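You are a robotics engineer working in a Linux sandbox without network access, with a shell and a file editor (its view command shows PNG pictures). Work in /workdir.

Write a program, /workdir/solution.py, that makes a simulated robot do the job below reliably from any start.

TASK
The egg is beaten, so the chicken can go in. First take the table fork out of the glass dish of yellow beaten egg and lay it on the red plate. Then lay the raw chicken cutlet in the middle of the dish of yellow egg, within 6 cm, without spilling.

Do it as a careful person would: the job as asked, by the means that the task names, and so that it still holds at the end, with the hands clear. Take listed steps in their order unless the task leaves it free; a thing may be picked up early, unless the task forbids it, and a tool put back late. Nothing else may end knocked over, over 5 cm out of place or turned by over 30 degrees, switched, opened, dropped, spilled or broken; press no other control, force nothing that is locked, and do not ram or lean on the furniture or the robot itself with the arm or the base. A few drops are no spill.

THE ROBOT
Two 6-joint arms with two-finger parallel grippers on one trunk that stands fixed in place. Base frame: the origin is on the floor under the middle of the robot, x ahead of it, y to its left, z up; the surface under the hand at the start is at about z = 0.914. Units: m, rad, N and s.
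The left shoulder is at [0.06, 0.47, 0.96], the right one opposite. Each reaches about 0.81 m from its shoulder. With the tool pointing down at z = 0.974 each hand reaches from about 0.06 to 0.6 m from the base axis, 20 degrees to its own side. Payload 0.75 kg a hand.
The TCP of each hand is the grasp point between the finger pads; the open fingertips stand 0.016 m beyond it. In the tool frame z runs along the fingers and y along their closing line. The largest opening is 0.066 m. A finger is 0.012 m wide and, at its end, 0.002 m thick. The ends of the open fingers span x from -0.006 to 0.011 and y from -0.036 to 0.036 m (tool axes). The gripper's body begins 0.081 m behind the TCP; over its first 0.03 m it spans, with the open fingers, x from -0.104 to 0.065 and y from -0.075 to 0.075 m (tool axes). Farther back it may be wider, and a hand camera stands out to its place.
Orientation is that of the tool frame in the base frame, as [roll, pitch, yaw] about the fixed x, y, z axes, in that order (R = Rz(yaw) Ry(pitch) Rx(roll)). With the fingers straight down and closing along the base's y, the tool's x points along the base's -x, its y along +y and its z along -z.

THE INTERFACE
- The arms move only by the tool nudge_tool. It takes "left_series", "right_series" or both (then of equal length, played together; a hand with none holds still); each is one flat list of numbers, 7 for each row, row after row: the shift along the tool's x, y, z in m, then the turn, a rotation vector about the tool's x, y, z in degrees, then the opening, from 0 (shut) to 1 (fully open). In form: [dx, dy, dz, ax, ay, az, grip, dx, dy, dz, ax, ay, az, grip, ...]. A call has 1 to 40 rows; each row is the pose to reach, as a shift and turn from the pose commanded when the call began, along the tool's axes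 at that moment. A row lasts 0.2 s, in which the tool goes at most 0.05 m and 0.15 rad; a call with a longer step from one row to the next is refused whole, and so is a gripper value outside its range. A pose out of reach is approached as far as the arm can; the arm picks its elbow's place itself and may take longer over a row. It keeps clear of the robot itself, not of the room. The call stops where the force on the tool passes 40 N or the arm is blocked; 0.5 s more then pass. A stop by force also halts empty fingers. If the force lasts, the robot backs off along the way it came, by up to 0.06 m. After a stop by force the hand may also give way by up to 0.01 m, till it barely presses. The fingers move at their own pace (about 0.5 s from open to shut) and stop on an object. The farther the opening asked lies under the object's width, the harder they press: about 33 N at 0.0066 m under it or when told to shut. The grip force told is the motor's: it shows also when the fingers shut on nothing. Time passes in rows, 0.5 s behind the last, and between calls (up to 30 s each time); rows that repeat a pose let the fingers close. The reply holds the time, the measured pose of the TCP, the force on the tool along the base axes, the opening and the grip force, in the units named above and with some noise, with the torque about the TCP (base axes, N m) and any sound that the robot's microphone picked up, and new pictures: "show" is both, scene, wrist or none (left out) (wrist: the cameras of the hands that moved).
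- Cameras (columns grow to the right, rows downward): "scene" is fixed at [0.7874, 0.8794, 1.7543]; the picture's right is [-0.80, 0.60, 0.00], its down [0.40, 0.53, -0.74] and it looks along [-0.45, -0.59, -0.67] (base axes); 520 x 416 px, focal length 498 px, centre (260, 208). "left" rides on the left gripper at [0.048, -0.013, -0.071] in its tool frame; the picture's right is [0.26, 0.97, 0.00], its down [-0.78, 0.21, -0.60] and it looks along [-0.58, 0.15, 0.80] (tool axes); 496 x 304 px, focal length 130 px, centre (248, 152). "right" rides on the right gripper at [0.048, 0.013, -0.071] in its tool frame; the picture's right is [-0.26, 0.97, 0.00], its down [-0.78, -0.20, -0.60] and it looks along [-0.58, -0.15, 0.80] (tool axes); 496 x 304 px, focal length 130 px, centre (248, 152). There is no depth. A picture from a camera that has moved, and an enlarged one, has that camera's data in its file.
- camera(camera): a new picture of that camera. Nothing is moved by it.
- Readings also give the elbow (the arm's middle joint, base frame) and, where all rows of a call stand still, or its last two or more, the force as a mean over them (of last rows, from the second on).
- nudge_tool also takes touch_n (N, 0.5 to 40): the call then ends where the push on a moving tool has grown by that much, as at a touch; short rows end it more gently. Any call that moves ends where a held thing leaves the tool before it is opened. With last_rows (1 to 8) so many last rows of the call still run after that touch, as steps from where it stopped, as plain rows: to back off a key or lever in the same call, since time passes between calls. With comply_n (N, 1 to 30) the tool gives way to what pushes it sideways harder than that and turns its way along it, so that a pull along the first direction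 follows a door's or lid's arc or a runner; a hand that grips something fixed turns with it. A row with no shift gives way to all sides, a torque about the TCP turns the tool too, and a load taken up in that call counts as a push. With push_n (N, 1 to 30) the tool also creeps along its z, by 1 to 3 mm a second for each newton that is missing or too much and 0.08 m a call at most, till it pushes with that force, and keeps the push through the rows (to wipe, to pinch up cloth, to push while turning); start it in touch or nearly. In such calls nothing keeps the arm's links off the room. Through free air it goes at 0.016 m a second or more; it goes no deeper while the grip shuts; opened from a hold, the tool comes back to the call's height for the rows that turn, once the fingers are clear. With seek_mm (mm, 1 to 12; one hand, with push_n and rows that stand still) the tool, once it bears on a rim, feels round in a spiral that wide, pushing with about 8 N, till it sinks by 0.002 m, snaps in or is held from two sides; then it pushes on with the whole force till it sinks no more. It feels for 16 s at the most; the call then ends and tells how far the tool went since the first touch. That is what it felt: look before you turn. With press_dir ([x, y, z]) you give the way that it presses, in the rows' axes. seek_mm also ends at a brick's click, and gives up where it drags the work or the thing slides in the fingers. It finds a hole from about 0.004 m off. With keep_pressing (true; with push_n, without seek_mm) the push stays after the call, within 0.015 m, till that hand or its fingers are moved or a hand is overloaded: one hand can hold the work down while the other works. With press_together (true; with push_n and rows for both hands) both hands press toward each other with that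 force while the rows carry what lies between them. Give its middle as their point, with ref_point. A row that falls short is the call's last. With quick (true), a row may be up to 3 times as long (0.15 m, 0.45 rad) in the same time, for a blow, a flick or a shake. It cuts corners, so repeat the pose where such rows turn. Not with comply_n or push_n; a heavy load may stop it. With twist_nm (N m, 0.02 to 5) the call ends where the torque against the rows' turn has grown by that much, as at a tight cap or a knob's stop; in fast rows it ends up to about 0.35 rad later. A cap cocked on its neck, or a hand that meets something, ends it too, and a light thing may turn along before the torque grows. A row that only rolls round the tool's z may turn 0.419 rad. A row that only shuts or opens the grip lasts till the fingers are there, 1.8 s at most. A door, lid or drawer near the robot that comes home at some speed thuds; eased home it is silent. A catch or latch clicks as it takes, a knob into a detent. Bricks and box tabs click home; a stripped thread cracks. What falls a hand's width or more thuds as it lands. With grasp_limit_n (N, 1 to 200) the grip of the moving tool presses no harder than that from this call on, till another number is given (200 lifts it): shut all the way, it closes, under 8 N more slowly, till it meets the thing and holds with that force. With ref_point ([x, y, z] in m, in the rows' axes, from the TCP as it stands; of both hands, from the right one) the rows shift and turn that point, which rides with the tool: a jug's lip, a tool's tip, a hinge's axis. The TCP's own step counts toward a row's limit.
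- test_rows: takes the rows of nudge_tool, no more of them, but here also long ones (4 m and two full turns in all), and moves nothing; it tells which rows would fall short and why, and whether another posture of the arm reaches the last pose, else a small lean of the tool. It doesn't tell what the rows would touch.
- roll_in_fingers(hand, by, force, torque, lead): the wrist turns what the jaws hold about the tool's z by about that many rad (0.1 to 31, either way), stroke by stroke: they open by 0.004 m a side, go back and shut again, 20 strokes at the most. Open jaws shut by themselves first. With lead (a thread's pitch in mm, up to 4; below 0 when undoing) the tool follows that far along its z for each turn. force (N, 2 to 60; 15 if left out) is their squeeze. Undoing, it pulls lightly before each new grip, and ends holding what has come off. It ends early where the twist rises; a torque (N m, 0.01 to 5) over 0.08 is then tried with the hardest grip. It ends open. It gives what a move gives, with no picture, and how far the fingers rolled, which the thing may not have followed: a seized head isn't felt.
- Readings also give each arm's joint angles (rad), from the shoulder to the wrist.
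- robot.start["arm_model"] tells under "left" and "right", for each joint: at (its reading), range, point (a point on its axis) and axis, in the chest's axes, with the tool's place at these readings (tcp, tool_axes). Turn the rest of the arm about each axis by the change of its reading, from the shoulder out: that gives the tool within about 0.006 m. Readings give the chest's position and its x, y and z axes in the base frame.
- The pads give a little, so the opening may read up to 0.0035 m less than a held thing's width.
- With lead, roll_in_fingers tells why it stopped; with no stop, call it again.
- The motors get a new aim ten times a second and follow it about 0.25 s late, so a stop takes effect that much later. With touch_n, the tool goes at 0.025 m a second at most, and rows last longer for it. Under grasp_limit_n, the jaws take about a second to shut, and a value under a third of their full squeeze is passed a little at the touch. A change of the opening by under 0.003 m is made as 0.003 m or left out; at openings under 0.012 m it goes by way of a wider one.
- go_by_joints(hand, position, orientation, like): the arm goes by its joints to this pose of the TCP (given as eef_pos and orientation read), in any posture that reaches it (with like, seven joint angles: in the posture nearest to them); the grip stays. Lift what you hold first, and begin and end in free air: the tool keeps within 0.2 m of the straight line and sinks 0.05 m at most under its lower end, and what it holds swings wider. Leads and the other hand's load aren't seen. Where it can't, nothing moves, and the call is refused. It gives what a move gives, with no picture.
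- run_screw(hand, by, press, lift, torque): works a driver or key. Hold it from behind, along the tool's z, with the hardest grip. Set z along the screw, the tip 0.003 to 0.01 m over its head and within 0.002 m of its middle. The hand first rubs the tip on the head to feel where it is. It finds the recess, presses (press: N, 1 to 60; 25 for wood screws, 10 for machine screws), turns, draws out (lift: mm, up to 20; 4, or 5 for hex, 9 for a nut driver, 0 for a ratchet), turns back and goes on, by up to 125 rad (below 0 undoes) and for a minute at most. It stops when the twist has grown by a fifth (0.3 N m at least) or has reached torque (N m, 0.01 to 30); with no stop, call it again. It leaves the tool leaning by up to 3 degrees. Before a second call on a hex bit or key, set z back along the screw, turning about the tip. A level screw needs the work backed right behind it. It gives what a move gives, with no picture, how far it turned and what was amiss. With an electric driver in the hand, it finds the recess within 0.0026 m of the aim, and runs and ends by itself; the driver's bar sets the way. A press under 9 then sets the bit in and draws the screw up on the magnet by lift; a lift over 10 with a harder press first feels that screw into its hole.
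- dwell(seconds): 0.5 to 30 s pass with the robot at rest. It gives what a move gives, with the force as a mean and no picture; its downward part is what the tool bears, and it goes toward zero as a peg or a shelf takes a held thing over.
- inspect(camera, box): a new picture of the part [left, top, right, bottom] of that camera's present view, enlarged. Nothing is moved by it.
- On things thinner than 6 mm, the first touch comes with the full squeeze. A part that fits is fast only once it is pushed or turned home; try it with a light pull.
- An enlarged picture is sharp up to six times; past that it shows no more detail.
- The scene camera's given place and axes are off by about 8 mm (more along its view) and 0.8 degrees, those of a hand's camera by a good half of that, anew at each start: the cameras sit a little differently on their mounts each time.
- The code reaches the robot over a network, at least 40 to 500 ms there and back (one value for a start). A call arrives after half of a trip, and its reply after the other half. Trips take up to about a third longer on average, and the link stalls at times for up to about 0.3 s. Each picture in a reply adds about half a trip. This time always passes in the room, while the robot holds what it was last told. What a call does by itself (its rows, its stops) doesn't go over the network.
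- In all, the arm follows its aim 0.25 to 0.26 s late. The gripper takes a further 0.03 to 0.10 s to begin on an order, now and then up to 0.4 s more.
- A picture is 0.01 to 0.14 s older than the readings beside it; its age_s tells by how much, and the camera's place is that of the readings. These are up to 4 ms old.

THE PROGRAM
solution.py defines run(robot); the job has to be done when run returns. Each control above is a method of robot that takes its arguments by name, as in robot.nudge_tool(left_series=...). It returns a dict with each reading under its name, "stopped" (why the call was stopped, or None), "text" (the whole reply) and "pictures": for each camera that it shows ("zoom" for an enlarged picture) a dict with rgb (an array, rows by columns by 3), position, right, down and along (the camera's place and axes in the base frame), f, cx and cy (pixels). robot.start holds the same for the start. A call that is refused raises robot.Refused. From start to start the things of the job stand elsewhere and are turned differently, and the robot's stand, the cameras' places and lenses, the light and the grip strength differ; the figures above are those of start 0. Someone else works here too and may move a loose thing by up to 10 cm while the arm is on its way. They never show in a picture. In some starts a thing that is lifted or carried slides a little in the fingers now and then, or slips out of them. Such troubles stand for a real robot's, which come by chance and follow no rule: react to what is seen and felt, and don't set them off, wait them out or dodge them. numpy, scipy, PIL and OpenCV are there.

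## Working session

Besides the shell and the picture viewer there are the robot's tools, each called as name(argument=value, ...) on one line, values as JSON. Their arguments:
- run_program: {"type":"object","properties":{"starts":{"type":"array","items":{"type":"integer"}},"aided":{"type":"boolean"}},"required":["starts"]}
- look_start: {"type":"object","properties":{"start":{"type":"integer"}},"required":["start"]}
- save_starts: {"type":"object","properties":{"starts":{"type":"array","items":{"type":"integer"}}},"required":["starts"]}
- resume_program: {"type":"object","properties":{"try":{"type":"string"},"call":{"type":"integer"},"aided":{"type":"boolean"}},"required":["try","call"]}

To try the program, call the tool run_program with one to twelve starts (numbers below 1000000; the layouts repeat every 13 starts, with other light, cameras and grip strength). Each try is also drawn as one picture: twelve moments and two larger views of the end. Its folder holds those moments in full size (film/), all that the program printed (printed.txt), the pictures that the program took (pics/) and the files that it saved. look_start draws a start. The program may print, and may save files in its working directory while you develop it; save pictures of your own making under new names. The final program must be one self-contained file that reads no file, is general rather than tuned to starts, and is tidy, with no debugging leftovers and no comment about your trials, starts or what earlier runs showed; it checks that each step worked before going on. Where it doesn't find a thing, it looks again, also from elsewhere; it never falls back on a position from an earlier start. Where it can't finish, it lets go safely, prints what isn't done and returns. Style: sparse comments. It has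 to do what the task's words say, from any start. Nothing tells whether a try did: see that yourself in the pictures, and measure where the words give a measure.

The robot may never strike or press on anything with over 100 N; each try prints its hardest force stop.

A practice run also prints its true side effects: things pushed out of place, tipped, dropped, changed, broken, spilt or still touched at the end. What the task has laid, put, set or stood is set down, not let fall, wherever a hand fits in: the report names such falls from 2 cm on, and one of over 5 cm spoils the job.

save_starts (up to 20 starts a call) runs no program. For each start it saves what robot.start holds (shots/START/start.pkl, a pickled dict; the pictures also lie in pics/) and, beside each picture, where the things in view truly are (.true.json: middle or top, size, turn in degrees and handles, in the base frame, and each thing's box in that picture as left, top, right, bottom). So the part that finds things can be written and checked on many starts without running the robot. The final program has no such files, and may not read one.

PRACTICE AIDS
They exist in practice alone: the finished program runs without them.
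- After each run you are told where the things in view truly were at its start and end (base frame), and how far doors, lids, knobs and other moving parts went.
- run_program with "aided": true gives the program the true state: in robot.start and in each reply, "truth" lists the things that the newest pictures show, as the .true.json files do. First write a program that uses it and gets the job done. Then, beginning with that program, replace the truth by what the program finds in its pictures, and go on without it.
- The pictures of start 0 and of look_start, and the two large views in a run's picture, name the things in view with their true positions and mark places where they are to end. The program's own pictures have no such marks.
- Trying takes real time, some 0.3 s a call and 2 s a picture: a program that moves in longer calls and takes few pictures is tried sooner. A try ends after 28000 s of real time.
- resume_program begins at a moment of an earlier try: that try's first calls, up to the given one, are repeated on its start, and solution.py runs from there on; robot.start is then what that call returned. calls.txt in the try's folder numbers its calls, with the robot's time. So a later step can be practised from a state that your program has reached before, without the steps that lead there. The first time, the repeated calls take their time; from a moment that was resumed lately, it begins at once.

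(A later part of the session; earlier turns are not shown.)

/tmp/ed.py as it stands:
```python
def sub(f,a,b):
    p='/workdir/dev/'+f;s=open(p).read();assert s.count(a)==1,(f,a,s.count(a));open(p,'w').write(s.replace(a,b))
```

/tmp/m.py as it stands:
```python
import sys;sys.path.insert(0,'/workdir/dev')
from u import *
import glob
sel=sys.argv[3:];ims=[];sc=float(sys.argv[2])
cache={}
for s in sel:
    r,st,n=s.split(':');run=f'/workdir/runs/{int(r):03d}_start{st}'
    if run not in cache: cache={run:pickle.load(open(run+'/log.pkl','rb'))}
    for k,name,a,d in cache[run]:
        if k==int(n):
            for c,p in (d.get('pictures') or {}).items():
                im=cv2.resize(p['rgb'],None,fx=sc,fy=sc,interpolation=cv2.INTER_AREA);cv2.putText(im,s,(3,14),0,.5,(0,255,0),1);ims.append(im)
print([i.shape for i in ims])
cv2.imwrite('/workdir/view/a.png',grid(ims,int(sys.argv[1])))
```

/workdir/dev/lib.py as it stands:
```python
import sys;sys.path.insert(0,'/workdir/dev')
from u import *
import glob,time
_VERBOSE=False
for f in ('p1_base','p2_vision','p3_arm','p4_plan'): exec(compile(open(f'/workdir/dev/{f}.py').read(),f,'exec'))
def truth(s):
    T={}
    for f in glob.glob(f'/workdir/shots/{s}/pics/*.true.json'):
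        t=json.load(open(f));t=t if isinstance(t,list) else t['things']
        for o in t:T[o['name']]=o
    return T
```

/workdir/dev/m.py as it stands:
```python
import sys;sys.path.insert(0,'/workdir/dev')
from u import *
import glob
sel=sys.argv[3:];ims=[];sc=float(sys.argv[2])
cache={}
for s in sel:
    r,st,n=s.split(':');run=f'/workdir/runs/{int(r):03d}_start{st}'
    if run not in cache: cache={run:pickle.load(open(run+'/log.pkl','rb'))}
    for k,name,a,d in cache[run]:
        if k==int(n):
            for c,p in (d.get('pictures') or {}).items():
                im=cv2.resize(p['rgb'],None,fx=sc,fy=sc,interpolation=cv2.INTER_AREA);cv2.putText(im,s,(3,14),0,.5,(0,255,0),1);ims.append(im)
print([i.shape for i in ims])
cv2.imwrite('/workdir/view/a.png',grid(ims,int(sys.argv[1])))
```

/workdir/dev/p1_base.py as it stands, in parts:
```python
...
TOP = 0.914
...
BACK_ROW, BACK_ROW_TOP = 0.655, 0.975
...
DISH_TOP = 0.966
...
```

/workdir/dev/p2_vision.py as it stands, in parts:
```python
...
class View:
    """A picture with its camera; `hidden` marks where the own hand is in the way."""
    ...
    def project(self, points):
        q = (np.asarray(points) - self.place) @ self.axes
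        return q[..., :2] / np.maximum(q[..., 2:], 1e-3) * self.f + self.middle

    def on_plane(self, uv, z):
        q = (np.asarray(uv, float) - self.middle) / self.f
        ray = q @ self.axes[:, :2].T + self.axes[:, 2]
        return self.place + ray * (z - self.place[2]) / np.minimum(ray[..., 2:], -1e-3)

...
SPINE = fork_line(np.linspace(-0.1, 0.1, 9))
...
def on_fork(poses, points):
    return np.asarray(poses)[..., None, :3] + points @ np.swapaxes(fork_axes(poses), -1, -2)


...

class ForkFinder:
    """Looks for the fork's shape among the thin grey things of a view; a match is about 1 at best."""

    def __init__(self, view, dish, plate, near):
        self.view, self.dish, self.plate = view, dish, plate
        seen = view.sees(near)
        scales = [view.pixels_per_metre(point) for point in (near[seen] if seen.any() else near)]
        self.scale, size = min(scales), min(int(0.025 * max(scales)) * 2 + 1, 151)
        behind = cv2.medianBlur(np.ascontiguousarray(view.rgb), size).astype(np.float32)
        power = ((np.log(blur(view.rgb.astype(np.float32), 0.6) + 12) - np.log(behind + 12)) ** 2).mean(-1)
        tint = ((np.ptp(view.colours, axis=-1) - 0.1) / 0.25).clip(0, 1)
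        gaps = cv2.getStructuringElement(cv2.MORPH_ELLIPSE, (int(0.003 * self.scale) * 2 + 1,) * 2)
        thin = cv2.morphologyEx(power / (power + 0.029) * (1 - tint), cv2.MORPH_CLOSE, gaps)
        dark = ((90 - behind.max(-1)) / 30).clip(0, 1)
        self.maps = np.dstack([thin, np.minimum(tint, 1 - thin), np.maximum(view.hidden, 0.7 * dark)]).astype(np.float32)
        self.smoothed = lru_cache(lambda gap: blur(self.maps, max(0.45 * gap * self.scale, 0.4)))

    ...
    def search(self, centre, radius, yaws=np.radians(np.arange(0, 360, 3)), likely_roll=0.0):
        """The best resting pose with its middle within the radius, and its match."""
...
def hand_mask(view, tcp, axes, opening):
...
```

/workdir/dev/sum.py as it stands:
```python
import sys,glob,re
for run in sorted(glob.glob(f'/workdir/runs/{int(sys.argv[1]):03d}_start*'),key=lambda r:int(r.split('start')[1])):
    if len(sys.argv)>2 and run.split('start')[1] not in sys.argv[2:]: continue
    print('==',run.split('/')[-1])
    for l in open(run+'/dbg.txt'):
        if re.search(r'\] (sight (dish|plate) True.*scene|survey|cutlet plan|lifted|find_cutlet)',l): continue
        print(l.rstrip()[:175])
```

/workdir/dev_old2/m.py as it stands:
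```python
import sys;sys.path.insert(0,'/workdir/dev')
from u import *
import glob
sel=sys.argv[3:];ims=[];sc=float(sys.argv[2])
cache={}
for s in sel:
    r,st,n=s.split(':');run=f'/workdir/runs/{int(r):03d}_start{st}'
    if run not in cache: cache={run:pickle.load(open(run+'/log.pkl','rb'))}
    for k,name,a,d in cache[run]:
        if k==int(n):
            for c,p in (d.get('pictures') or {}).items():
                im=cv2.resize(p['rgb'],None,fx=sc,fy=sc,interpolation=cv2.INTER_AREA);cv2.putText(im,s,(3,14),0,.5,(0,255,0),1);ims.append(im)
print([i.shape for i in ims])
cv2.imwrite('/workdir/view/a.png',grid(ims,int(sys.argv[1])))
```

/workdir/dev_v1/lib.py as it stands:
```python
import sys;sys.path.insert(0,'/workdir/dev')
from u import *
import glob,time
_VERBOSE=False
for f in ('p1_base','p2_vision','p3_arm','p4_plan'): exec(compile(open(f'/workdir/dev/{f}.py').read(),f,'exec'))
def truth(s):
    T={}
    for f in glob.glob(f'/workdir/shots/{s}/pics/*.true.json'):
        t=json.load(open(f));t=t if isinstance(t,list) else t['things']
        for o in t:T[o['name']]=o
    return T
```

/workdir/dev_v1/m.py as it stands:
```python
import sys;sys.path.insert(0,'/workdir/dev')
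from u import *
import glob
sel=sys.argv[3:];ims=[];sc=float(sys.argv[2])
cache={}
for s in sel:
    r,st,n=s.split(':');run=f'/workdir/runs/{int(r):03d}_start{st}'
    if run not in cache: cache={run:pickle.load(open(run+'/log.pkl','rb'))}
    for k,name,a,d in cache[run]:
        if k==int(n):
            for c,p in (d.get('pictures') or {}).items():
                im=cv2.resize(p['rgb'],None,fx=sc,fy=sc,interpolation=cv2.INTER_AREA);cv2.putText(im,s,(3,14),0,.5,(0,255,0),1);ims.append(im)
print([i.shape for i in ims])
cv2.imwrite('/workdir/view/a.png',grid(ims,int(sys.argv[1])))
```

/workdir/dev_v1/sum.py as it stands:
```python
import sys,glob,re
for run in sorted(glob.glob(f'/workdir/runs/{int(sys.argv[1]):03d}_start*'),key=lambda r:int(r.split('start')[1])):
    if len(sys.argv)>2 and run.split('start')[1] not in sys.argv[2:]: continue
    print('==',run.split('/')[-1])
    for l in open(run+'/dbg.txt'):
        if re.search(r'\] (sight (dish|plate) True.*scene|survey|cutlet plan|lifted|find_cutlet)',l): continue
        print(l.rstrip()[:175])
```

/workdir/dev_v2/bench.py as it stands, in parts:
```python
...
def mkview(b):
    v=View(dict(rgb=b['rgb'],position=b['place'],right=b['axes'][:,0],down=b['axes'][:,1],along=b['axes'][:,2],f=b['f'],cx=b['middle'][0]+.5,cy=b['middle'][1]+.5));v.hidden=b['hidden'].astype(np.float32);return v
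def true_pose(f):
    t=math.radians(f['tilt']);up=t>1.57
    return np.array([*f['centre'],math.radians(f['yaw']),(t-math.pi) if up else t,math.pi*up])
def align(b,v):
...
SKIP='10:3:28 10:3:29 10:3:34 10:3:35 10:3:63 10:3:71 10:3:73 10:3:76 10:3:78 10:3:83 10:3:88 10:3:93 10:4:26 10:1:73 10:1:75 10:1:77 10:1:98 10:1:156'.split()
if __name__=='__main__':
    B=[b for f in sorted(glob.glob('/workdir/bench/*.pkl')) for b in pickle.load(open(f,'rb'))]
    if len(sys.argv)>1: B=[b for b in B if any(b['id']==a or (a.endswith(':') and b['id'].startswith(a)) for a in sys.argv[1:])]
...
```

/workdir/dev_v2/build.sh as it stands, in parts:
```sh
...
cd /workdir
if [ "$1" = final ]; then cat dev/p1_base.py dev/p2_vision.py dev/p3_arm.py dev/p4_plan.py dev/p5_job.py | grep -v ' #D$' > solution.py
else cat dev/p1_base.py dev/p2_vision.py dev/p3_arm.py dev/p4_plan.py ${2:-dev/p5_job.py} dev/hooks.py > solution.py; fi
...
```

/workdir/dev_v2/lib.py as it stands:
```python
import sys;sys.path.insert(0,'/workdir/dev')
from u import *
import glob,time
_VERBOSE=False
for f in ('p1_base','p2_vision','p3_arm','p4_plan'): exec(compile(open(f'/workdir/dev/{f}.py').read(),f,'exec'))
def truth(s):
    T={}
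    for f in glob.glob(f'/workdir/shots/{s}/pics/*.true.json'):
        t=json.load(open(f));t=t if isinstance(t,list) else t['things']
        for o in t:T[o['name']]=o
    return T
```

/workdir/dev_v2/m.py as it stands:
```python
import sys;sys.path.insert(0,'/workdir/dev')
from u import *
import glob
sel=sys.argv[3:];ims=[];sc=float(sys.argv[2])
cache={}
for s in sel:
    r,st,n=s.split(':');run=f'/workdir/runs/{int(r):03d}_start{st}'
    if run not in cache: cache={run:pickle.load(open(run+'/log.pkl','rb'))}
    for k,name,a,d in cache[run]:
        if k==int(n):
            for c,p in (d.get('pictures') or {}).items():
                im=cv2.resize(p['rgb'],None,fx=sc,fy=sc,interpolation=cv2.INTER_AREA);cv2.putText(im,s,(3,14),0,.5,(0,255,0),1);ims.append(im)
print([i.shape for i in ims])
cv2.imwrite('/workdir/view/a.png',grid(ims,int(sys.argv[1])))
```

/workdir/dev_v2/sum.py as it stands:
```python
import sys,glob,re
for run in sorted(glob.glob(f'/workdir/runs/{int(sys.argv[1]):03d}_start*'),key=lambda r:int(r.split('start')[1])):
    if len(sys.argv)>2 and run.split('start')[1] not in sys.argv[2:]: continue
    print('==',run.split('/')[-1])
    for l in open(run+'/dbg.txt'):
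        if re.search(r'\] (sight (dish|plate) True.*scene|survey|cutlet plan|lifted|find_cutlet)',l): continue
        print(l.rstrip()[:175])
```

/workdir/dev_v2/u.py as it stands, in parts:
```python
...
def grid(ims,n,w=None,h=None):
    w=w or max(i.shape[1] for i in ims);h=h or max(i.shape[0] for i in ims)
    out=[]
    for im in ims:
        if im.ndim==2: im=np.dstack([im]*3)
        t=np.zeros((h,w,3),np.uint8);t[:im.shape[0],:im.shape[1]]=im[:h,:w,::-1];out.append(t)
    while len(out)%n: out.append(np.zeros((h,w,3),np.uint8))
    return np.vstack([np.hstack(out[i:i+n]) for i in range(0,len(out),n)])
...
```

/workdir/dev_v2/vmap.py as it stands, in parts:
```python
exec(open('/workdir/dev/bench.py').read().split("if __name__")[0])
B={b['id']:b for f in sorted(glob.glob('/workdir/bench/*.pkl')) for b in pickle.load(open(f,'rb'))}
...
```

```bash
cd /workdir; for s in 11 26 18 23; do python3 dev/sum.py 23 $s | cut -c1-170 | grep -A9 'at lay' | head -10; done
```

```text
[43 90s] at lay [0.3616 0.028  0.9354] [0.3609 0.0287 0.9352] 0.0118 | fork [0.424, 0.049, 0.934] 0.262 11 F [16.5, -22.7, 1.9]
[50 100s] find_fork [ 0.4243  0.0427  0.9226  0.2441 -0.0156 -0.1221] 0.29 | fork [0.423, 0.048, 0.922] 0.244 1
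[52 109s] sight dish True dish_err [ 2. -7.] left tilt [0.4 0.7] mm 0.88
[52 109s] find_fork [ 0.4222  0.0398  0.9217  0.2195  0.0009 -0.1097] 0.26 | fork [0.423, 0.048, 0.922] 0.244 1
[52 109s] plan 1 3.9 hold [-0.0677  0.      0.0092] beta 25 flip 0
[55 122s] sight plate True plate_err [ 4. -7.] right tilt [ 2.2 -1.4] mm 0.90
[57 125s] sight_fork [ 0.4272  0.0434  0.9257  0.2415  0.0091 -0.0588] 0.18 seen 1.00 | fork [0.423, 0.048, 0.922] 0.244 1
[57 125s] TROUBLE the fork is no longer where it was
[60 132s] find_fork [ 0.4243  0.0428  0.9229  0.245  -0.0185 -0.1095] 0.28 | fork [0.423, 0.048, 0.922] 0.244 1
[62 141s] sight dish True dish_err [ 2. -7.] left tilt [0.5 0.8] mm 0.88
[42 83s] at lay [0.3533 0.0133 0.935 ] [0.3549 0.013  0.936 ] 0.0134 | fork [0.406, 0.061, 0.932] 0.803 14 F [10.8, -17.4, 2.0]
[49 94s] find_fork [ 0.3991  0.0511  0.9229  0.8092 -0.013  -0.1195] 0.33 | fork [0.403, 0.063, 0.922] 0.803 1
[51 103s] find_fork [ 0.3997  0.0606  0.9225  0.7816 -0.0006 -0.1332] 0.27 | fork [0.403, 0.063, 0.922] 0.803 1
[51 103s] plan 1 3.2 hold [-0.0674  0.      0.0086] beta 20 flip 0
[54 116s] sight plate True plate_err [ 2. -0.] right tilt [ 3.2 -1. ] mm 0.89
[56 119s] sight_fork [ 0.4046  0.0599  0.9244  0.8363  0.0111 -0.0988] 0.24 seen 1.00 | fork [0.403, 0.063, 0.922] 0.803 1
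[56 119s] TROUBLE the fork is no longer where it was
[59 125s] find_fork [ 0.3994  0.0511  0.9223  0.8093 -0.0049 -0.1064] 0.31 | fork [0.403, 0.063, 0.922] 0.803 1
[61 134s] find_fork [ 0.3997  0.0597  0.9224  0.7836 -0.0026 -0.1288] 0.29 | fork [0.403, 0.063, 0.922] 0.803 1
[61 134s] plan 1 3.3 hold [-0.0673  0.      0.0089] beta 20 flip 0
[49 94s] at lay [0.3612 0.1029 0.935 ] [0.3613 0.1041 0.9302] 0.0114 | fork [0.428, 0.122, 0.931] 0.209 8 F [-3.3, 3.0, 4.3]
[56 107s] find_fork [ 0.4229  0.1198  0.922   0.1983 -0.0196  0.0075] 0.06 | fork [0.427, 0.122, 0.922] 0.227 1
[57 107s] find_fork [0.5139 0.1939 0.9713 0.5561 0.018  0.0212] -0.01 | fork [0.427, 0.122, 0.922] 0.227 1
[59 120s] sight dish True dish_err [-5. -5.] left tilt [1.  1.6] mm 0.89
[59 120s] find_fork [ 0.4284  0.1176  0.9234  0.244   0.0009 -0.1568] 0.34 | fork [0.427, 0.122, 0.922] 0.227 1
[59 120s] plan 1 4.3 hold [-0.0688  0.      0.0061] beta 45 flip 0
[62 133s] sight plate True plate_err [2. 5.] right tilt [2.3 2.5] mm 0.88
[64 137s] sight_fork [0.3932 0.1309 0.9217 0.2277 0.0053 0.0866] 0.13 seen 0.78 | fork [0.427, 0.122, 0.922] 0.227 1
[64 137s] TROUBLE the fork is no longer where it was
[67 145s] find_fork [ 0.4222  0.1195  0.922   0.2011 -0.0222 -0.0049] 0.07 | fork [0.427, 0.122, 0.922] 0.227 1
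[50 101s] at lay [0.3681 0.0872 0.9354] [0.367  0.0878 0.9303] 0.0148 | fork [0.423, 0.123, 0.926] 0.576 6 F [-6.4, 7.7, 3.4]
[57 112s] find_fork [0.4249 0.1207 0.922  0.5517 0.0012 0.1197] 0.12 | fork [0.424, 0.121, 0.922] 0.541 1
[58 112s] find_fork [ 0.5047  0.2141  0.9717  0.2371  0.0216 -0.0248] -0.02 | fork [0.424, 0.121, 0.922] 0.541 1
[60 124s] find_fork [ 0.427   0.1192  0.9231  0.4999  0.0016 -0.1392] 0.39 | fork [0.424, 0.121, 0.922] 0.541 1
[60 124s] plan 1 3.6 hold [-0.0688 -0.      0.0063] beta 45 flip 0
[63 137s] sight plate True plate_err [ 2. -5.] right tilt [-0.3 -1.7] mm 0.89
[65 141s] sight_fork [ 0.4255  0.1127  0.9246  0.5038  0.0142 -0.1417] 0.25 seen 1.00 | fork [0.424, 0.121, 0.922] 0.541 1
[65 141s] TROUBLE the fork is no longer where it was
[68 148s] find_fork [ 0.4242  0.12    0.9222  0.5516 -0.007   0.1714] 0.14 | fork [0.424, 0.121, 0.922] 0.541 1
[69 148s] find_fork [ 0.5024  0.2134  0.971   0.2305  0.0193 -0.0159] -0.03 | fork [0.424, 0.121, 0.922] 0.541 1
```

```bash
cd /workdir; python3 dev/m.py 3 0.85 23:11:57 23:26:56 23:18:64 23:23:65 23:11:52 23:18:56
```

```text
[(258, 422, 3), (258, 422, 3), (258, 422, 3), (258, 422, 3), (258, 422, 3), (354, 442, 3)]
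```

View /workdir/view/a.png

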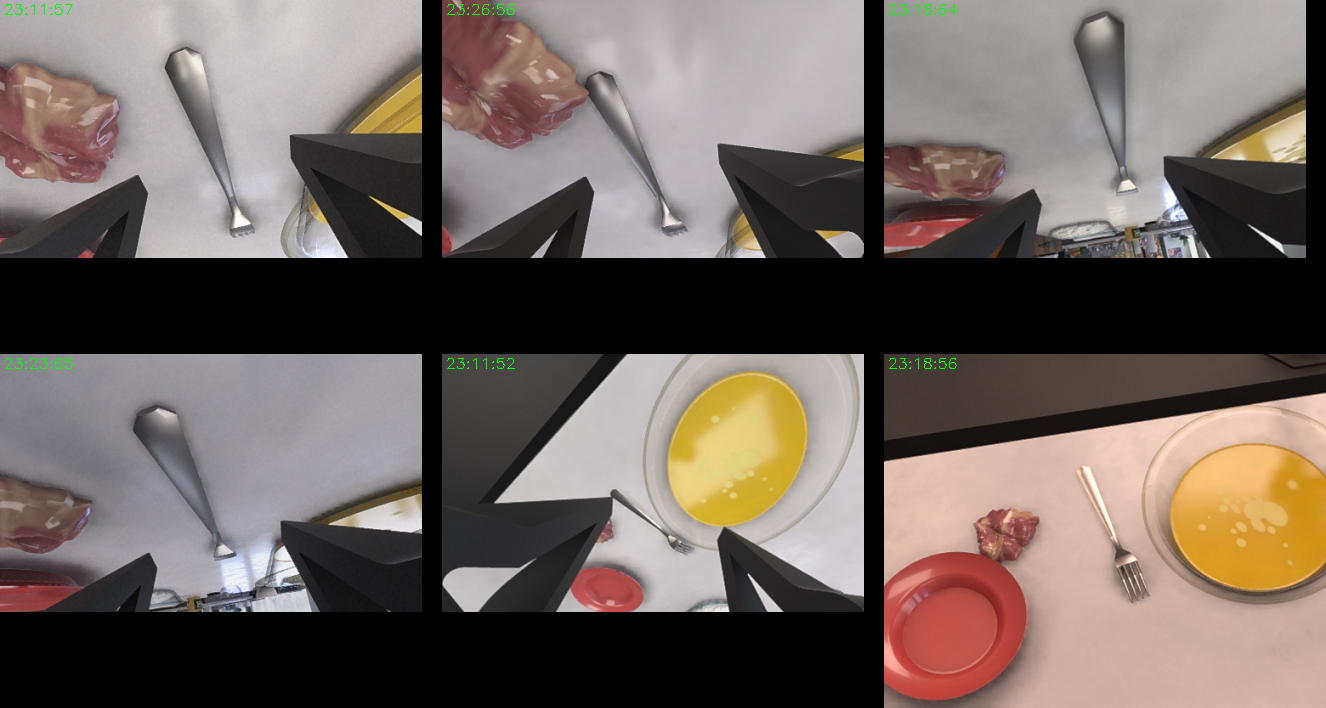

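```bash
cd /workdir; cat dev/mkbench.py; ls -la bench; nproc
```

```text
# builds bench/RUN.pkl: calibrated views with the true fork, from the old logs
exec(open('/workdir/dev/lib.py').read())
import os
os.makedirs('bench',exist_ok=True)
for run in sorted(glob.glob('runs/009*')+glob.glob('runs/010*')+glob.glob('runs/011*')):
    s=int(run.split('start')[1]);st=pickle.load(open(f'shots/{s}/start.pkl','rb'))
    L=pickle.load(open(run+'/log.pkl','rb'));rd=dict(st)
    arms={k:Arm(None,rd,k) for k in('left','right')}
    last=None;out=[];seen=set();T={}
    for n,name,a,d in L:
        if name=='nudge_tool': rd.update({k:v for k,v in d.items() if k!='pictures'})
        if name in('inspect','camera'):
            last=(n,a,d);t=d.get('truth'); t=t if isinstance(t,list) or t is None else t['things']
            for o in t or []: T[o['name']]=o
        if name=='dbg' and a['text'].split()[0] in('find_fork','sight_fork'):
            cam=last[1]['camera'];v=View(list(last[2]['pictures'].values())[0])
            if cam=='scene': v.place=v.place+a['shift'];tcp=None
            else:
                arm=arms[cam];arm.tilt,arm.rise,arm.mount=a['arms'][cam=='right'];arm.rise=0
                tcp,axes=arm.mounted(v);v.hidden=hand_mask(v,tcp,axes,0.066)
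            f=T['table fork']
            key=(cam,a['text'].split()[0],tuple(np.round(np.array(f['centre'])/0.02)),tuple(np.round(v.on_plane([250,170],0.93)/0.04)))
            if key in seen: continue
            seen.add(key)
            out.append(dict(id=f"{int(run[5:8])}:{s}:{last[0]}",cam=cam,kind=a['text'].split()[0],rgb=v.rgb,place=v.place,axes=v.axes,f=v.f,middle=v.middle,hidden=v.hidden>0.5,tcp=tcp,
                dish=np.array(T['egg pie dish']['centre'][:2]),plate=np.array(T['red side plate']['centre'][:2]) if 'red side plate' in T else a['plate'],fork=f))
    pickle.dump(out,open(f'bench/{run[5:]}.pkl','wb'));print(run,len(out))
total 50596
drwxr-xr-x  2 agent agent     4096 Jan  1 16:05 .
drwxr-xr-x 13 agent agent     4096 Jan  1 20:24 ..
-rw-r--r--  1 agent agent  2335890 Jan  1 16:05 009_start7.pkl
-rw-r--r--  1 agent agent  5275293 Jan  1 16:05 010_start0.pkl
-rw-r--r--  1 agent agent  8294319 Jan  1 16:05 010_start1.pkl
-rw-r--r--  1 agent agent  2335893 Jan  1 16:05 010_start2.pkl
-rw-r--r--  1 agent agent 22991334 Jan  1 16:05 010_start3.pkl
-rw-r--r--  1 agent agent  4067683 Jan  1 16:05 010_start4.pkl
-rw-r--r--  1 agent agent  3543503 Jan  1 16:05 010_start5.pkl
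-rw-r--r--  1 agent agent  2939698 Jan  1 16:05 011_start7.pkl
2
```

```bash
cd /workdir; export OMP_NUM_THREADS=1 OPENBLAS_NUM_THREADS=1; cat > dev/mkbench2.py <<'EOF'
exec(open('/workdir/dev/lib.py').read())
import os
for run in sorted(r for a in sys.argv[1:] for r in glob.glob(f'runs/{a}')):
    s=int(run.split('start')[1])
    L=pickle.load(open(run+'/log.pkl','rb'));rd={}
    last=None;out=[];seen=set();T={}
    for n,name,a,d in L:
        if name=='nudge_tool': rd.update({k:v for k,v in d.items() if k!='pictures'})
        t=d.get('truth'); t=t if isinstance(t,list) or t is None else t['things']
        for o in t or []: T[o['name']]=o
        if name in('inspect','camera'): last=(n,a,d)
        if name=='dbg' and a['text'].split()[0] in('find_fork','sight_fork'):
            cam=last[1]['camera'];v=View(list(last[2]['pictures'].values())[0])
            if cam=='scene': v.place=v.place+a['shift'];tcp=None
            else:
                tilt,mount=a['arms'][cam=='right'];tcp=np.array(rd[cam+'_eef_pos']);R=Rotation.from_euler('xyz',rd[cam+'_orientation']).as_matrix()
                v.place=tcp+tilt@(v.place-tcp+R@mount);v.axes=tilt@v.axes;v.hidden=hand_mask(v,tcp,tilt@R,0.066)
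            f=T['table fork']
            key=(cam,a['text'].split()[0],tuple(np.round(np.array(f['centre'])/0.02)),tuple(np.round(v.on_plane([250,170],0.93)/0.04)))
            if key in seen: continue
            seen.add(key)
            out.append(dict(id=f"{int(run[5:8])}:{s}:{last[0]}",cam=cam,kind=a['text'].split()[0],rgb=v.rgb,place=v.place,axes=v.axes,f=v.f,middle=v.middle,hidden=v.hidden>0.5,tcp=tcp,
                dish=np.array(T['egg pie dish']['centre'][:2]),plate=np.array(T['red side plate']['centre'][:2]) if 'red side plate' in T else a['plate'],fork=f))
    pickle.dump(out,open(f'bench/{run[5:]}.pkl','wb'));print(run,len(out))
EOF
python3 dev/mkbench2.py '023*' '019_start9' '021_start24' '021_start13'; time python3 dev/bench.py > /tmp/b0.txt; grep -E '^(23|19):' /tmp/b0.txt | cut -c1-150
```

```text
runs/019_start9 16
runs/021_start13 5
runs/021_start24 4
runs/023_start11 6
runs/023_start18 6
runs/023_start23 11
runs/023_start26 6
19:9:9     scene find_ al1 vis 1.0 m 0.28 BAD roll -0.1/0.0 z 0.963 up 0.13 at-true 0.25  2.7s
19:9:11    left  find_ al1 vis 1.0 m 0.70 OK  roll 0.1/0.0 z 0.963 up 0.61 at-true 0.69 e [ 3. -8. -1.] [-1. -4.  0.] 2.5s
19:9:13    left  sight al1 vis 1.0 m 0.91 OK  roll 0.1/0.0 z 0.963 up 0.59 at-true 0.93 e [ 2. -5.  1.] [-1. -2.  1.] 0.8s
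19:9:29    scene find_ al1 vis 1.0 m 0.28 OK  roll 0.1/0.0 z 0.956 up 0.02 at-true 0.27 e [-3. -3. -0.] [-3. -3. -1.] 2.4s
19:9:31    left  find_ al1 vis 1.0 m 0.54 OK  roll 0.1/0.0 z 0.956 up 0.43 at-true 0.52 e [ 5. -5. -1.] [ 1. -2. -2.] 2.7s
19:9:33    left  sight al1 vis 1.0 m 1.16 OK  roll 0.1/0.0 z 0.956 up 0.81 at-true 1.16 e [ 3. -3.  4.] [-0. -2. -0.] 0.7s
19:9:47    left  find_ al1 vis 1.0 m 0.28 OK  roll 0.1/0.0 z 0.927 up 0.09 at-true 0.28 e [ 3. -1. -3.] [-2.  1. -1.] 2.4s
19:9:49    left  sight al1 vis 1.0 m 0.36 OK  roll 0.0/0.0 z 0.927 up 0.17 at-true 0.36 e [-0. -2. -2.] [ 1. -2.  0.] 0.8s
19:9:62    scene find_ al1 vis 1.0 m 0.22 OK  roll 0.0/0.0 z 0.927 up 0.08 at-true 0.22 e [-2. -4. -1.] [-3. -4. -0.] 2.9s
19:9:64    left  find_ al1 vis 1.0 m 0.29 OK  roll 0.0/0.0 z 0.927 up 0.12 at-true 0.29 e [ 4. -4. -2.] [-2. -1.  0.] 2.4s
19:9:66    left  sight al1 vis 1.0 m 0.48 OK  roll 0.0/0.0 z 0.927 up 0.41 at-true 0.47 e [ 1. -6.  1.] [-3. -3.  1.] 0.8s
19:9:71    right sight al1 vis 1.0 m 0.16 BAD roll -0.1/0.0 z 0.927 up 0.12 at-true 0.07  0.8s
19:9:83    left  sight al1 vis 0.5 m 0.03 BAD roll -0.0/0.0 z 0.927 up 0.03 at-true -0.00  0.7s
19:9:90    left  sight al1 vis 1.0 m 0.50 OK  roll 0.0/0.0 z 0.927 up 0.40 at-true 0.49 e [ 1. -5.  3.] [-3. -3.  1.] 0.8s
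19:9:128   right find_ al1 vis 0.8 m 0.64 OK  roll 0.2/0.0 z 0.944 up 0.51 at-true 0.64 e [-4. -1.  1.] [2. 4. 2.] 2.4s
19:9:134   scene find_ al1 vis 1.0 m 0.49 OK  roll -0.0/0.0 z 0.944 up 0.31 at-true 0.48 e [-0. -1.  2.] [ 0. -0.  0.] 2.8s
23:11:9    scene find_ al1 vis 1.0 m 0.73 OK  roll 0.1/0.0 z 0.963 up 0.29 at-true 0.73 e [7. 1. 2.] [7. 1. 2.] 2.5s
23:11:11   left  sight al0 vis 1.0 m 0.68 OK  roll 0.2/0.0 z 0.963 up 0.41 at-true 0.68 e [-1. -5.  0.] [-1.  1. -2.] 0.8s
23:11:50   scene find_ al1 vis 1.0 m 0.29 OK  roll -0.1/0.0 z 0.922 up 0.17 at-true 0.24 e [-2. -1. -3.] [-3.  0.  2.] 2.8s
23:11:52   left  find_ al1 vis 0.9 m 0.24 OK  roll -0.1/0.0 z 0.922 up 0.20 at-true 0.23 e [-4.  1. -1.] [-3. -1.  1.] 2.4s
23:11:57   right sight al0 vis 1.0 m 0.23 OK  roll -0.1/0.0 z 0.922 up 0.17 at-true 0.17 e [ 5. -5.  2.] [ 4. -3.  7.] 0.8s
23:11:100  left  find_ al1 vis 0.9 m 0.22 OK  roll -0.1/0.0 z 0.922 up 0.19 at-true 0.21 e [-4.  1. -1.] [-3. -1.  1.] 2.4s
23:18:9    scene find_ al1 vis 1.0 m 0.56 OK  roll 0.2/0.0 z 0.963 up 0.27 at-true 0.56 e [ 2.  1. -2.] [2. 1. 0.] 2.9s
23:18:12   left  sight al0 vis 0.5 m 0.25 OK  roll -0.0/0.0 z 0.963 up 0.23 at-true 0.25 e [-1. -4.  4.] [-1. -8.  2.] 0.8s
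23:18:56   scene find_ al1 vis 1.0 m 0.06 OK  roll -0.0/0.0 z 0.922 up 0.02 at-true 0.02 e [-5.  3. -3.] [-5. -0.  2.] 2.5s
23:18:57   scene find_ al1 vis 1.0 m 0.07 OK  roll 0.0/0.0 z 0.922 up 0.04 at-true 0.03 e [-8.  3. -2.] [-7. -1.  1.] 2.7s
23:18:59   left  find_ al1 vis 1.0 m 0.34 OK  roll -0.1/0.0 z 0.922 up 0.27 at-true 0.34 e [ 7. -1. -0.] [6. 2. 2.] 2.6s
23:18:64   right sight al0 vis 1.0 m 0.20 BAD roll 3.2/0.0 z 0.922 up 0.20 at-true -0.07  0.8s
23:23:9    scene find_ al1 vis 1.0 m 0.28 BAD roll 3.3/0.0 z 0.963 up 0.28 at-true 0.17  2.6s
23:23:11   left  find_ al1 vis 1.0 m 0.47 OK  roll 0.1/0.0 z 0.963 up 0.44 at-true 0.46 e [ 6. -4. -3.] [ 2.  0. -1.] 2.6s
23:23:13   left  sight al0 vis 1.0 m 0.82 OK  roll 0.1/0.0 z 0.963 up 0.58 at-true 0.82 e [ 1. -1.  0.] [-3.  6. -4.] 0.8s
23:23:57   scene find_ al1 vis 1.0 m 0.12 OK  roll 0.1/0.0 z 0.922 up 0.06 at-true 0.12 e [-2. -0. -1.] [-2. -0.  1.] 2.5s
23:23:58   scene find_ al1 vis 1.0 m 0.15 OK  roll 0.2/0.0 z 0.922 up 0.08 at-true 0.12 e [-3. -0. -2.] [-3. -1.  1.] 2.5s
23:23:60   left  find_ al1 vis 1.0 m 0.38 OK  roll -0.1/0.0 z 0.922 up 0.33 at-true 0.38 e [-9.  5.  0.] [-7.  1.  2.] 2.5s
23:23:65   right sight al0 vis 1.0 m 0.24 OK  roll -0.1/0.0 z 0.922 up 0.16 at-true 0.25 e [ 1. -6.  2.] [ 2. -9.  3.] 0.7s
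23:23:81   right sight al0 vis 1.0 m 0.25 OK  roll -0.1/0.0 z 0.922 up 0.16 at-true 0.25 e [ 1. -6.  2.] [  3. -10.   2.] 0.8s
23:23:84   scene find_ al1 vis 1.0 m 0.13 OK  roll 0.2/0.0 z 0.922 up 0.05 at-true 0.12 e [-3. -0. -2.] [-3. -1.  1.] 2.5s
23:23:90   right sight al0 vis 1.0 m 0.24 OK  roll -0.1/0.0 z 0.922 up 0.16 at-true 0.25 e [ 2. -6.  2.] [ 3. -9.  3.] 0.8s
23:23:140  right sight al0 vis 1.0 m 0.25 OK  roll -0.1/0.0 z 0.922 up 0.19 at-true 0.26 e [ 1. -6.  2.] [ 3. -9.  3.] 0.8s
23:26:9    scene find_ al1 vis 1.0 m 0.24 OK  roll 0.4/0.0 z 0.963 up 0.05 at-true 0.29 e [-0.  1. -3.] [-0.  4. -0.] 2.6s
23:26:11   left  find_ al1 vis 1.0 m 0.58 OK  roll 0.1/0.0 z 0.963 up 0.59 at-true 0.58 e [ 1. -1. -2.] [ 2. -0. -2.] 2.6s
23:26:13   left  sight al0 vis 0.5 m 0.20 OK  roll -0.1/0.0 z 0.963 up 0.20 at-true 0.20 e [-1. -1. -1.] [-2. -5.  0.] 0.8s
23:26:49   scene find_ al1 vis 1.0 m 0.32 OK  roll -0.1/0.0 z 0.922 up 0.19 at-true 0.33 e [-2. -8. -2.] [-4. -6.  2.] 2.5s
23:26:51   left  find_ al1 vis 0.8 m 0.23 OK  roll -0.2/0.0 z 0.922 up 0.19 at-true 0.23 e [-0.  4. -1.] [0. 4. 1.] 2.6s
23:26:56   right sight al0 vis 1.0 m 0.25 OK  roll -0.1/0.0 z 0.922 up 0.12 at-true 0.25 e [ 4. -5.  2.] [-1. -1.  3.] 0.8s
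real	2m1.571s
user	3m52.440s
sys	0m4.980s
```

```bash
cd /workdir; export OMP_NUM_THREADS=1 OPENBLAS_NUM_THREADS=1; cat > /tmp/e5.py <<'EOF'
exec(open('/tmp/ed.py').read())
sub('p2_vision.py','''        thin = cv2.morphologyEx(power / (power + 0.029) * (1 - tint), cv2.MORPH_CLOSE, gaps)
''','''        faint = np.where(shows_glass(view, dish), 0.029, 0.005)
        thin = cv2.morphologyEx(power / (power + faint) * (1 - tint), cv2.MORPH_CLOSE, gaps)
''')
sub('p2_vision.py','''class ForkFinder:''','''def shows_glass(view, dish):
    """The pixels that may show a glass rim, which is as thin and grey as the fork."""
    pixels = np.indices(view.hidden.shape)[::-1].transpose(1, 2, 0)
    points = np.array([view.on_plane(pixels, z)[..., :2] for z in (TOP, DISH_TOP)])
    return ((np.linalg.norm(points - dish, axis=-1) < 0.15) | (points[..., 0] > BACK_ROW - 0.02)).any(0)


class ForkFinder:''')
EOF
python3 /tmp/e5.py; python3 dev/bench.py > /tmp/b1.txt; python3 - <<'EOF'
import re
A={l.split()[0]:l for l in open('/tmp/b0.txt')};B={l.split()[0]:l for l in open('/tmp/b1.txt')}
for k in A:
    a,b=[re.search(r' m (\S+) (\S+)',x[k]).groups() for x in (A,B)]
    if abs(float(a[0])-float(b[0]))>.04 or a[1]!=b[1] or b[1]=='BAD': print(B[k][:33],a,B[k][33:140].rstrip())
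EOF
```

```text
9:7:25     scene find_ al1 vis 1. ('0.76', 'OK') 0 m 0.90 OK  roll 0.1/0.0 z 0.947 up 0.55 at-true 0.90 e [-3.  3. -2.] [-2.  6. -3.] 2.9s
10:0:7     scene find_ al1 vis 1. ('0.31', 'OK') 0 m 0.37 OK  roll 0.2/0.0 z 0.963 up 0.09 at-true 0.37 e [ 0. -1. -2.] [-0. -0. -0.] 2.8s
10:0:64    scene find_ al1 vis 1. ('0.45', 'OK') 0 m 0.54 OK  roll 0.1/0.0 z 0.948 up 0.38 at-true 0.53 e [-0. -1.  2.] [-5. -4. -3.] 2.7s
10:1:29    scene find_ al1 vis 1. ('0.67', 'OK') 0 m 0.72 OK  roll 0.0/0.0 z 0.947 up 0.34 at-true 0.69 e [-1.  3.  3.] [-0.  4. -1.] 2.6s
10:1:31    left  sight al1 vis 1. ('1.04', 'OK') 0 m 1.13 OK  roll 0.0/0.0 z 0.947 up 0.87 at-true 1.12 e [3. 2. 3.] [ 1.  0. -1.] 0.8s
10:1:33    left  sight al1 vis 1. ('1.05', 'OK') 0 m 1.15 OK  roll 0.0/0.0 z 0.947 up 0.91 at-true 1.14 e [2. 3. 3.] [-1.  1. -1.] 0.8s
10:1:158   left  sight al1 vis 1. ('0.98', 'OK') 0 m 1.05 OK  roll -0.0/0.0 z 0.947 up 0.86 at-true 1.07 e [3. 2. 0.] [ 2.  1. -0.] 0.7s
10:2:9     left  sight al0 vis 0. ('0.33', 'OK') 5 m 0.29 OK  roll -0.1/0.0 z 0.963 up 0.28 at-true 0.28 e [-2. -8.  3.] [ 3. -3.  2.] 0.8s
10:2:28    scene find_ al1 vis 1. ('0.34', 'OK') 0 m 0.40 OK  roll 0.0/0.0 z 0.947 up 0.18 at-true 0.40 e [-0. -0.  2.] [-1. -2. -2.] 2.5s
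10:3:9     left  sight al1 vis 1. ('0.81', 'OK') 0 m 0.74 OK  roll 0.0/0.0 z 0.963 up 0.42 at-true 0.73 e [-2.  2.  3.] [-1.  4. -1.] 0.7s
10:3:30    scene find_ al1 vis 0. ('0.03', 'BAD') 0 m 0.04 BAD roll 0.0/3.1 z 0.923 up 0.03 at-true 0.00  2.7s
10:3:31    scene find_ al1 vis 0. ('0.01', 'BAD') 0 m 0.04 BAD roll -0.0/3.1 z 0.923 up 0.03 at-true 0.00  2.8s
10:3:46    right find_ al1 vis 0. ('0.06', 'BAD') 2 m 0.05 BAD roll 0.1/3.1 z 0.923 up 0.06 at-true 0.01  2.9s
10:3:48    right find_ al1 vis 0. ('0.06', 'BAD') 0 m 0.09 BAD roll 0.0/3.1 z 0.923 up 0.08 at-true 0.00  2.7s
10:3:53    left  find_ al1 vis 0. ('0.05', 'BAD') 4 m 0.05 BAD roll 0.0/3.1 z 0.923 up 0.06 at-true 0.16  2.7s
10:3:56    right find_ al1 vis 0. ('0.01', 'BAD') 0 m 0.01 BAD roll 0.0/3.1 z 0.923 up 0.04 at-true 0.00  2.6s
10:3:58    right find_ al0 vis 0. ('-0.00', 'BAD') 0 m 0.01 BAD roll -0.0/3.1 z 0.923 up 0.03 at-true 0.00  2.7s
10:3:61    scene find_ al1 vis 0. ('0.04', 'BAD') 0 m 0.03 BAD roll -0.0/3.1 z 0.923 up 0.07 at-true 0.00  2.9s
11:7:9     left  sight al0 vis 1. ('0.74', 'OK') 0 m 0.70 OK  roll 0.0/0.0 z 0.963 up 0.52 at-true 0.76 e [ 5. 10. -4.] [ 4. 12.  1.] 0.8s
19:9:9     scene find_ al1 vis 1. ('0.28', 'BAD') 0 m 0.28 BAD roll -0.1/0.0 z 0.963 up 0.13 at-true 0.25  2.6s
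19:9:71    right sight al1 vis 1. ('0.16', 'BAD') 0 m 0.16 BAD roll -0.1/0.0 z 0.927 up 0.12 at-true 0.07  0.8s
19:9:83    left  sight al1 vis 0. ('0.03', 'BAD') 5 m 0.03 BAD roll -0.0/0.0 z 0.927 up 0.03 at-true -0.00  0.8s
19:9:128   right find_ al1 vis 0. ('0.64', 'OK') 8 m 0.78 OK  roll 0.2/0.0 z 0.944 up 0.62 at-true 0.77 e [-5. -1.  2.] [2. 5. 1.] 2.7s
19:9:134   scene find_ al1 vis 1. ('0.49', 'OK') 0 m 0.57 OK  roll -0.0/0.0 z 0.944 up 0.37 at-true 0.57 e [-3.  1.  1.] [-2.  1.  1.] 2.8s
21:13:54   scene find_ al1 vis 1. ('0.35', 'OK') 0 m 0.44 OK  roll 0.0/0.0 z 0.948 up 0.36 at-true 0.41 e [-3. -2.  2.] [-3. -2. -2.] 2.7s
21:13:56   right find_ al1 vis 0. ('0.51', 'OK') 8 m 0.61 OK  roll 0.1/0.0 z 0.948 up 0.34 at-true 0.61 e [-5.  3.  1.] [ 2.  5. -3.] 2.8s
21:13:97   right find_ al1 vis 0. ('0.52', 'OK') 8 m 0.61 OK  roll 0.1/0.0 z 0.948 up 0.37 at-true 0.60 e [-4.  3.  1.] [ 1.  5. -3.] 2.7s
21:24:53   scene find_ al1 vis 1. ('0.27', 'OK') 0 m 0.33 OK  roll 3.1/3.1 z 0.935 up 0.33 at-true 0.04 e [-5. -5. 10.] [-3. -3. -7.] 2.8s
23:11:57   right sight al0 vis 1. ('0.23', 'OK') 0 m 0.05 BAD roll -0.1/0.0 z 0.922 up 0.02 at-true 0.02  0.9s
23:18:56   scene find_ al1 vis 1. ('0.06', 'OK') 0 m 0.05 BAD roll 0.0/0.0 z 0.922 up 0.04 at-true -0.00  2.9s
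23:18:57   scene find_ al1 vis 1. ('0.07', 'OK') 0 m 0.03 BAD roll 0.0/0.0 z 0.922 up 0.04 at-true 0.02  2.7s
23:18:59   left  find_ al1 vis 1. ('0.34', 'OK') 0 m 0.20 OK  roll -0.1/0.0 z 0.922 up 0.15 at-true 0.20 e [ 6. -2. -1.] [5. 1. 1.] 2.9s
23:18:64   right sight al0 vis 1. ('0.20', 'BAD') 0 m 0.11 BAD roll 0.1/0.0 z 0.922 up 0.06 at-true -0.02  0.8s
23:23:9    scene find_ al1 vis 1. ('0.28', 'BAD') 0 m 0.28 BAD roll 3.3/0.0 z 0.963 up 0.28 at-true 0.17  2.7s
23:23:57   scene find_ al1 vis 1. ('0.12', 'OK') 0 m 0.08 BAD roll -0.1/0.0 z 0.922 up 0.06 at-true 0.06  2.8s
23:23:58   scene find_ al1 vis 1. ('0.15', 'OK') 0 m 0.09 OK  roll 0.1/0.0 z 0.922 up 0.06 at-true 0.08 e [-5.  0. -2.] [-5. -0.  1.] 3.0s
23:23:60   left  find_ al1 vis 1. ('0.38', 'OK') 0 m 0.23 OK  roll -0.2/0.0 z 0.922 up 0.20 at-true 0.23 e [-9.  4.  0.] [-7.  1.  2.] 2.7s
23:23:65   right sight al0 vis 1. ('0.24', 'OK') 0 m 0.07 OK  roll -0.1/0.0 z 0.922 up 0.02 at-true -0.04 e [ 3. -8. -0.] [  5. -10.   1.] 0.9s
23:23:81   right sight al0 vis 1. ('0.25', 'OK') 0 m 0.08 OK  roll -0.0/0.0 z 0.922 up 0.04 at-true 0.10 e [ 3. -8.  0.] [  4. -10.   0.] 0.9s
23:23:84   scene find_ al1 vis 1. ('0.13', 'OK') 0 m 0.07 OK  roll 0.1/0.0 z 0.922 up 0.06 at-true 0.06 e [-4.  0. -2.] [-4.  0.  1.] 2.7s
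23:23:90   right sight al0 vis 1. ('0.24', 'OK') 0 m 0.08 OK  roll -0.0/0.0 z 0.922 up 0.05 at-true 0.09 e [ 4. -7. -0.] [ 5. -9.  1.] 0.9s
23:23:140  right sight al0 vis 1. ('0.25', 'OK') 0 m 0.09 OK  roll -0.1/0.0 z 0.922 up 0.02 at-true 0.10 e [ 3. -8. -1.] [  5. -10.  -0.] 0.9s
23:26:9    scene find_ al1 vis 1. ('0.24', 'OK') 0 m 0.34 OK  roll 0.2/0.0 z 0.963 up 0.05 at-true 0.28 e [ 0.  0. -3.] [-1.  0.  1.] 2.9s
23:26:49   scene find_ al1 vis 1. ('0.32', 'OK') 0 m 0.17 OK  roll -0.1/0.0 z 0.922 up 0.03 at-true 0.15 e [-3. -7. -2.] [-4. -6.  2.] 2.7s
23:26:51   left  find_ al1 vis 0. ('0.23', 'OK') 8 m 0.13 BAD roll -0.2/0.0 z 0.922 up 0.12 at-true 0.12  2.8s
23:26:56   right sight al0 vis 1. ('0.25', 'OK') 0 m 0.09 OK  roll -0.1/0.0 z 0.922 up 0.01 at-true 0.11 e [ 5. -5.  0.] [-0. -0.  3.] 0.8s
```

```bash
cd /workdir; export OMP_NUM_THREADS=1 OPENBLAS_NUM_THREADS=1; cat > /tmp/vm.py <<'EOF'
src=open('/workdir/dev/bench.py').read().split("if __name__")[0];exec(src)
B={b['id']:b for f in sorted(glob.glob('/workdir/bench/*.pkl')) for b in pickle.load(open(f,'rb'))}
ims=[]
for k in sys.argv[1:]:
    b=B[k];v=mkview(b);align(b,v);tp=true_pose(b['fork'])
    F=ForkFinder(v,b['dish'],b['plate'],on_fork(tp,SPINE))
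    uv=v.project(on_fork(tp,SPINE));c=(uv.min(0)+uv.max(0))/2;r=max(np.ptp(uv,axis=0).max()/2+25,60)
    M=np.array([[150/r,0,150-c[0]*150/r],[0,150/r,150-c[1]*150/r]])
    ims+=[cv2.warpAffine(v.rgb,M,(300,300)),cv2.warpAffine(np.repeat((F.maps[...,:1]*255).astype(np.uint8),3,2),M,(300,300))]
cv2.imwrite('/workdir/view/a.png',grid(ims,4))
EOF
python3 /tmp/vm.py 23:11:57 23:18:56 23:18:59 23:23:65 23:26:49 23:26:51
```

```text
(no output)
```

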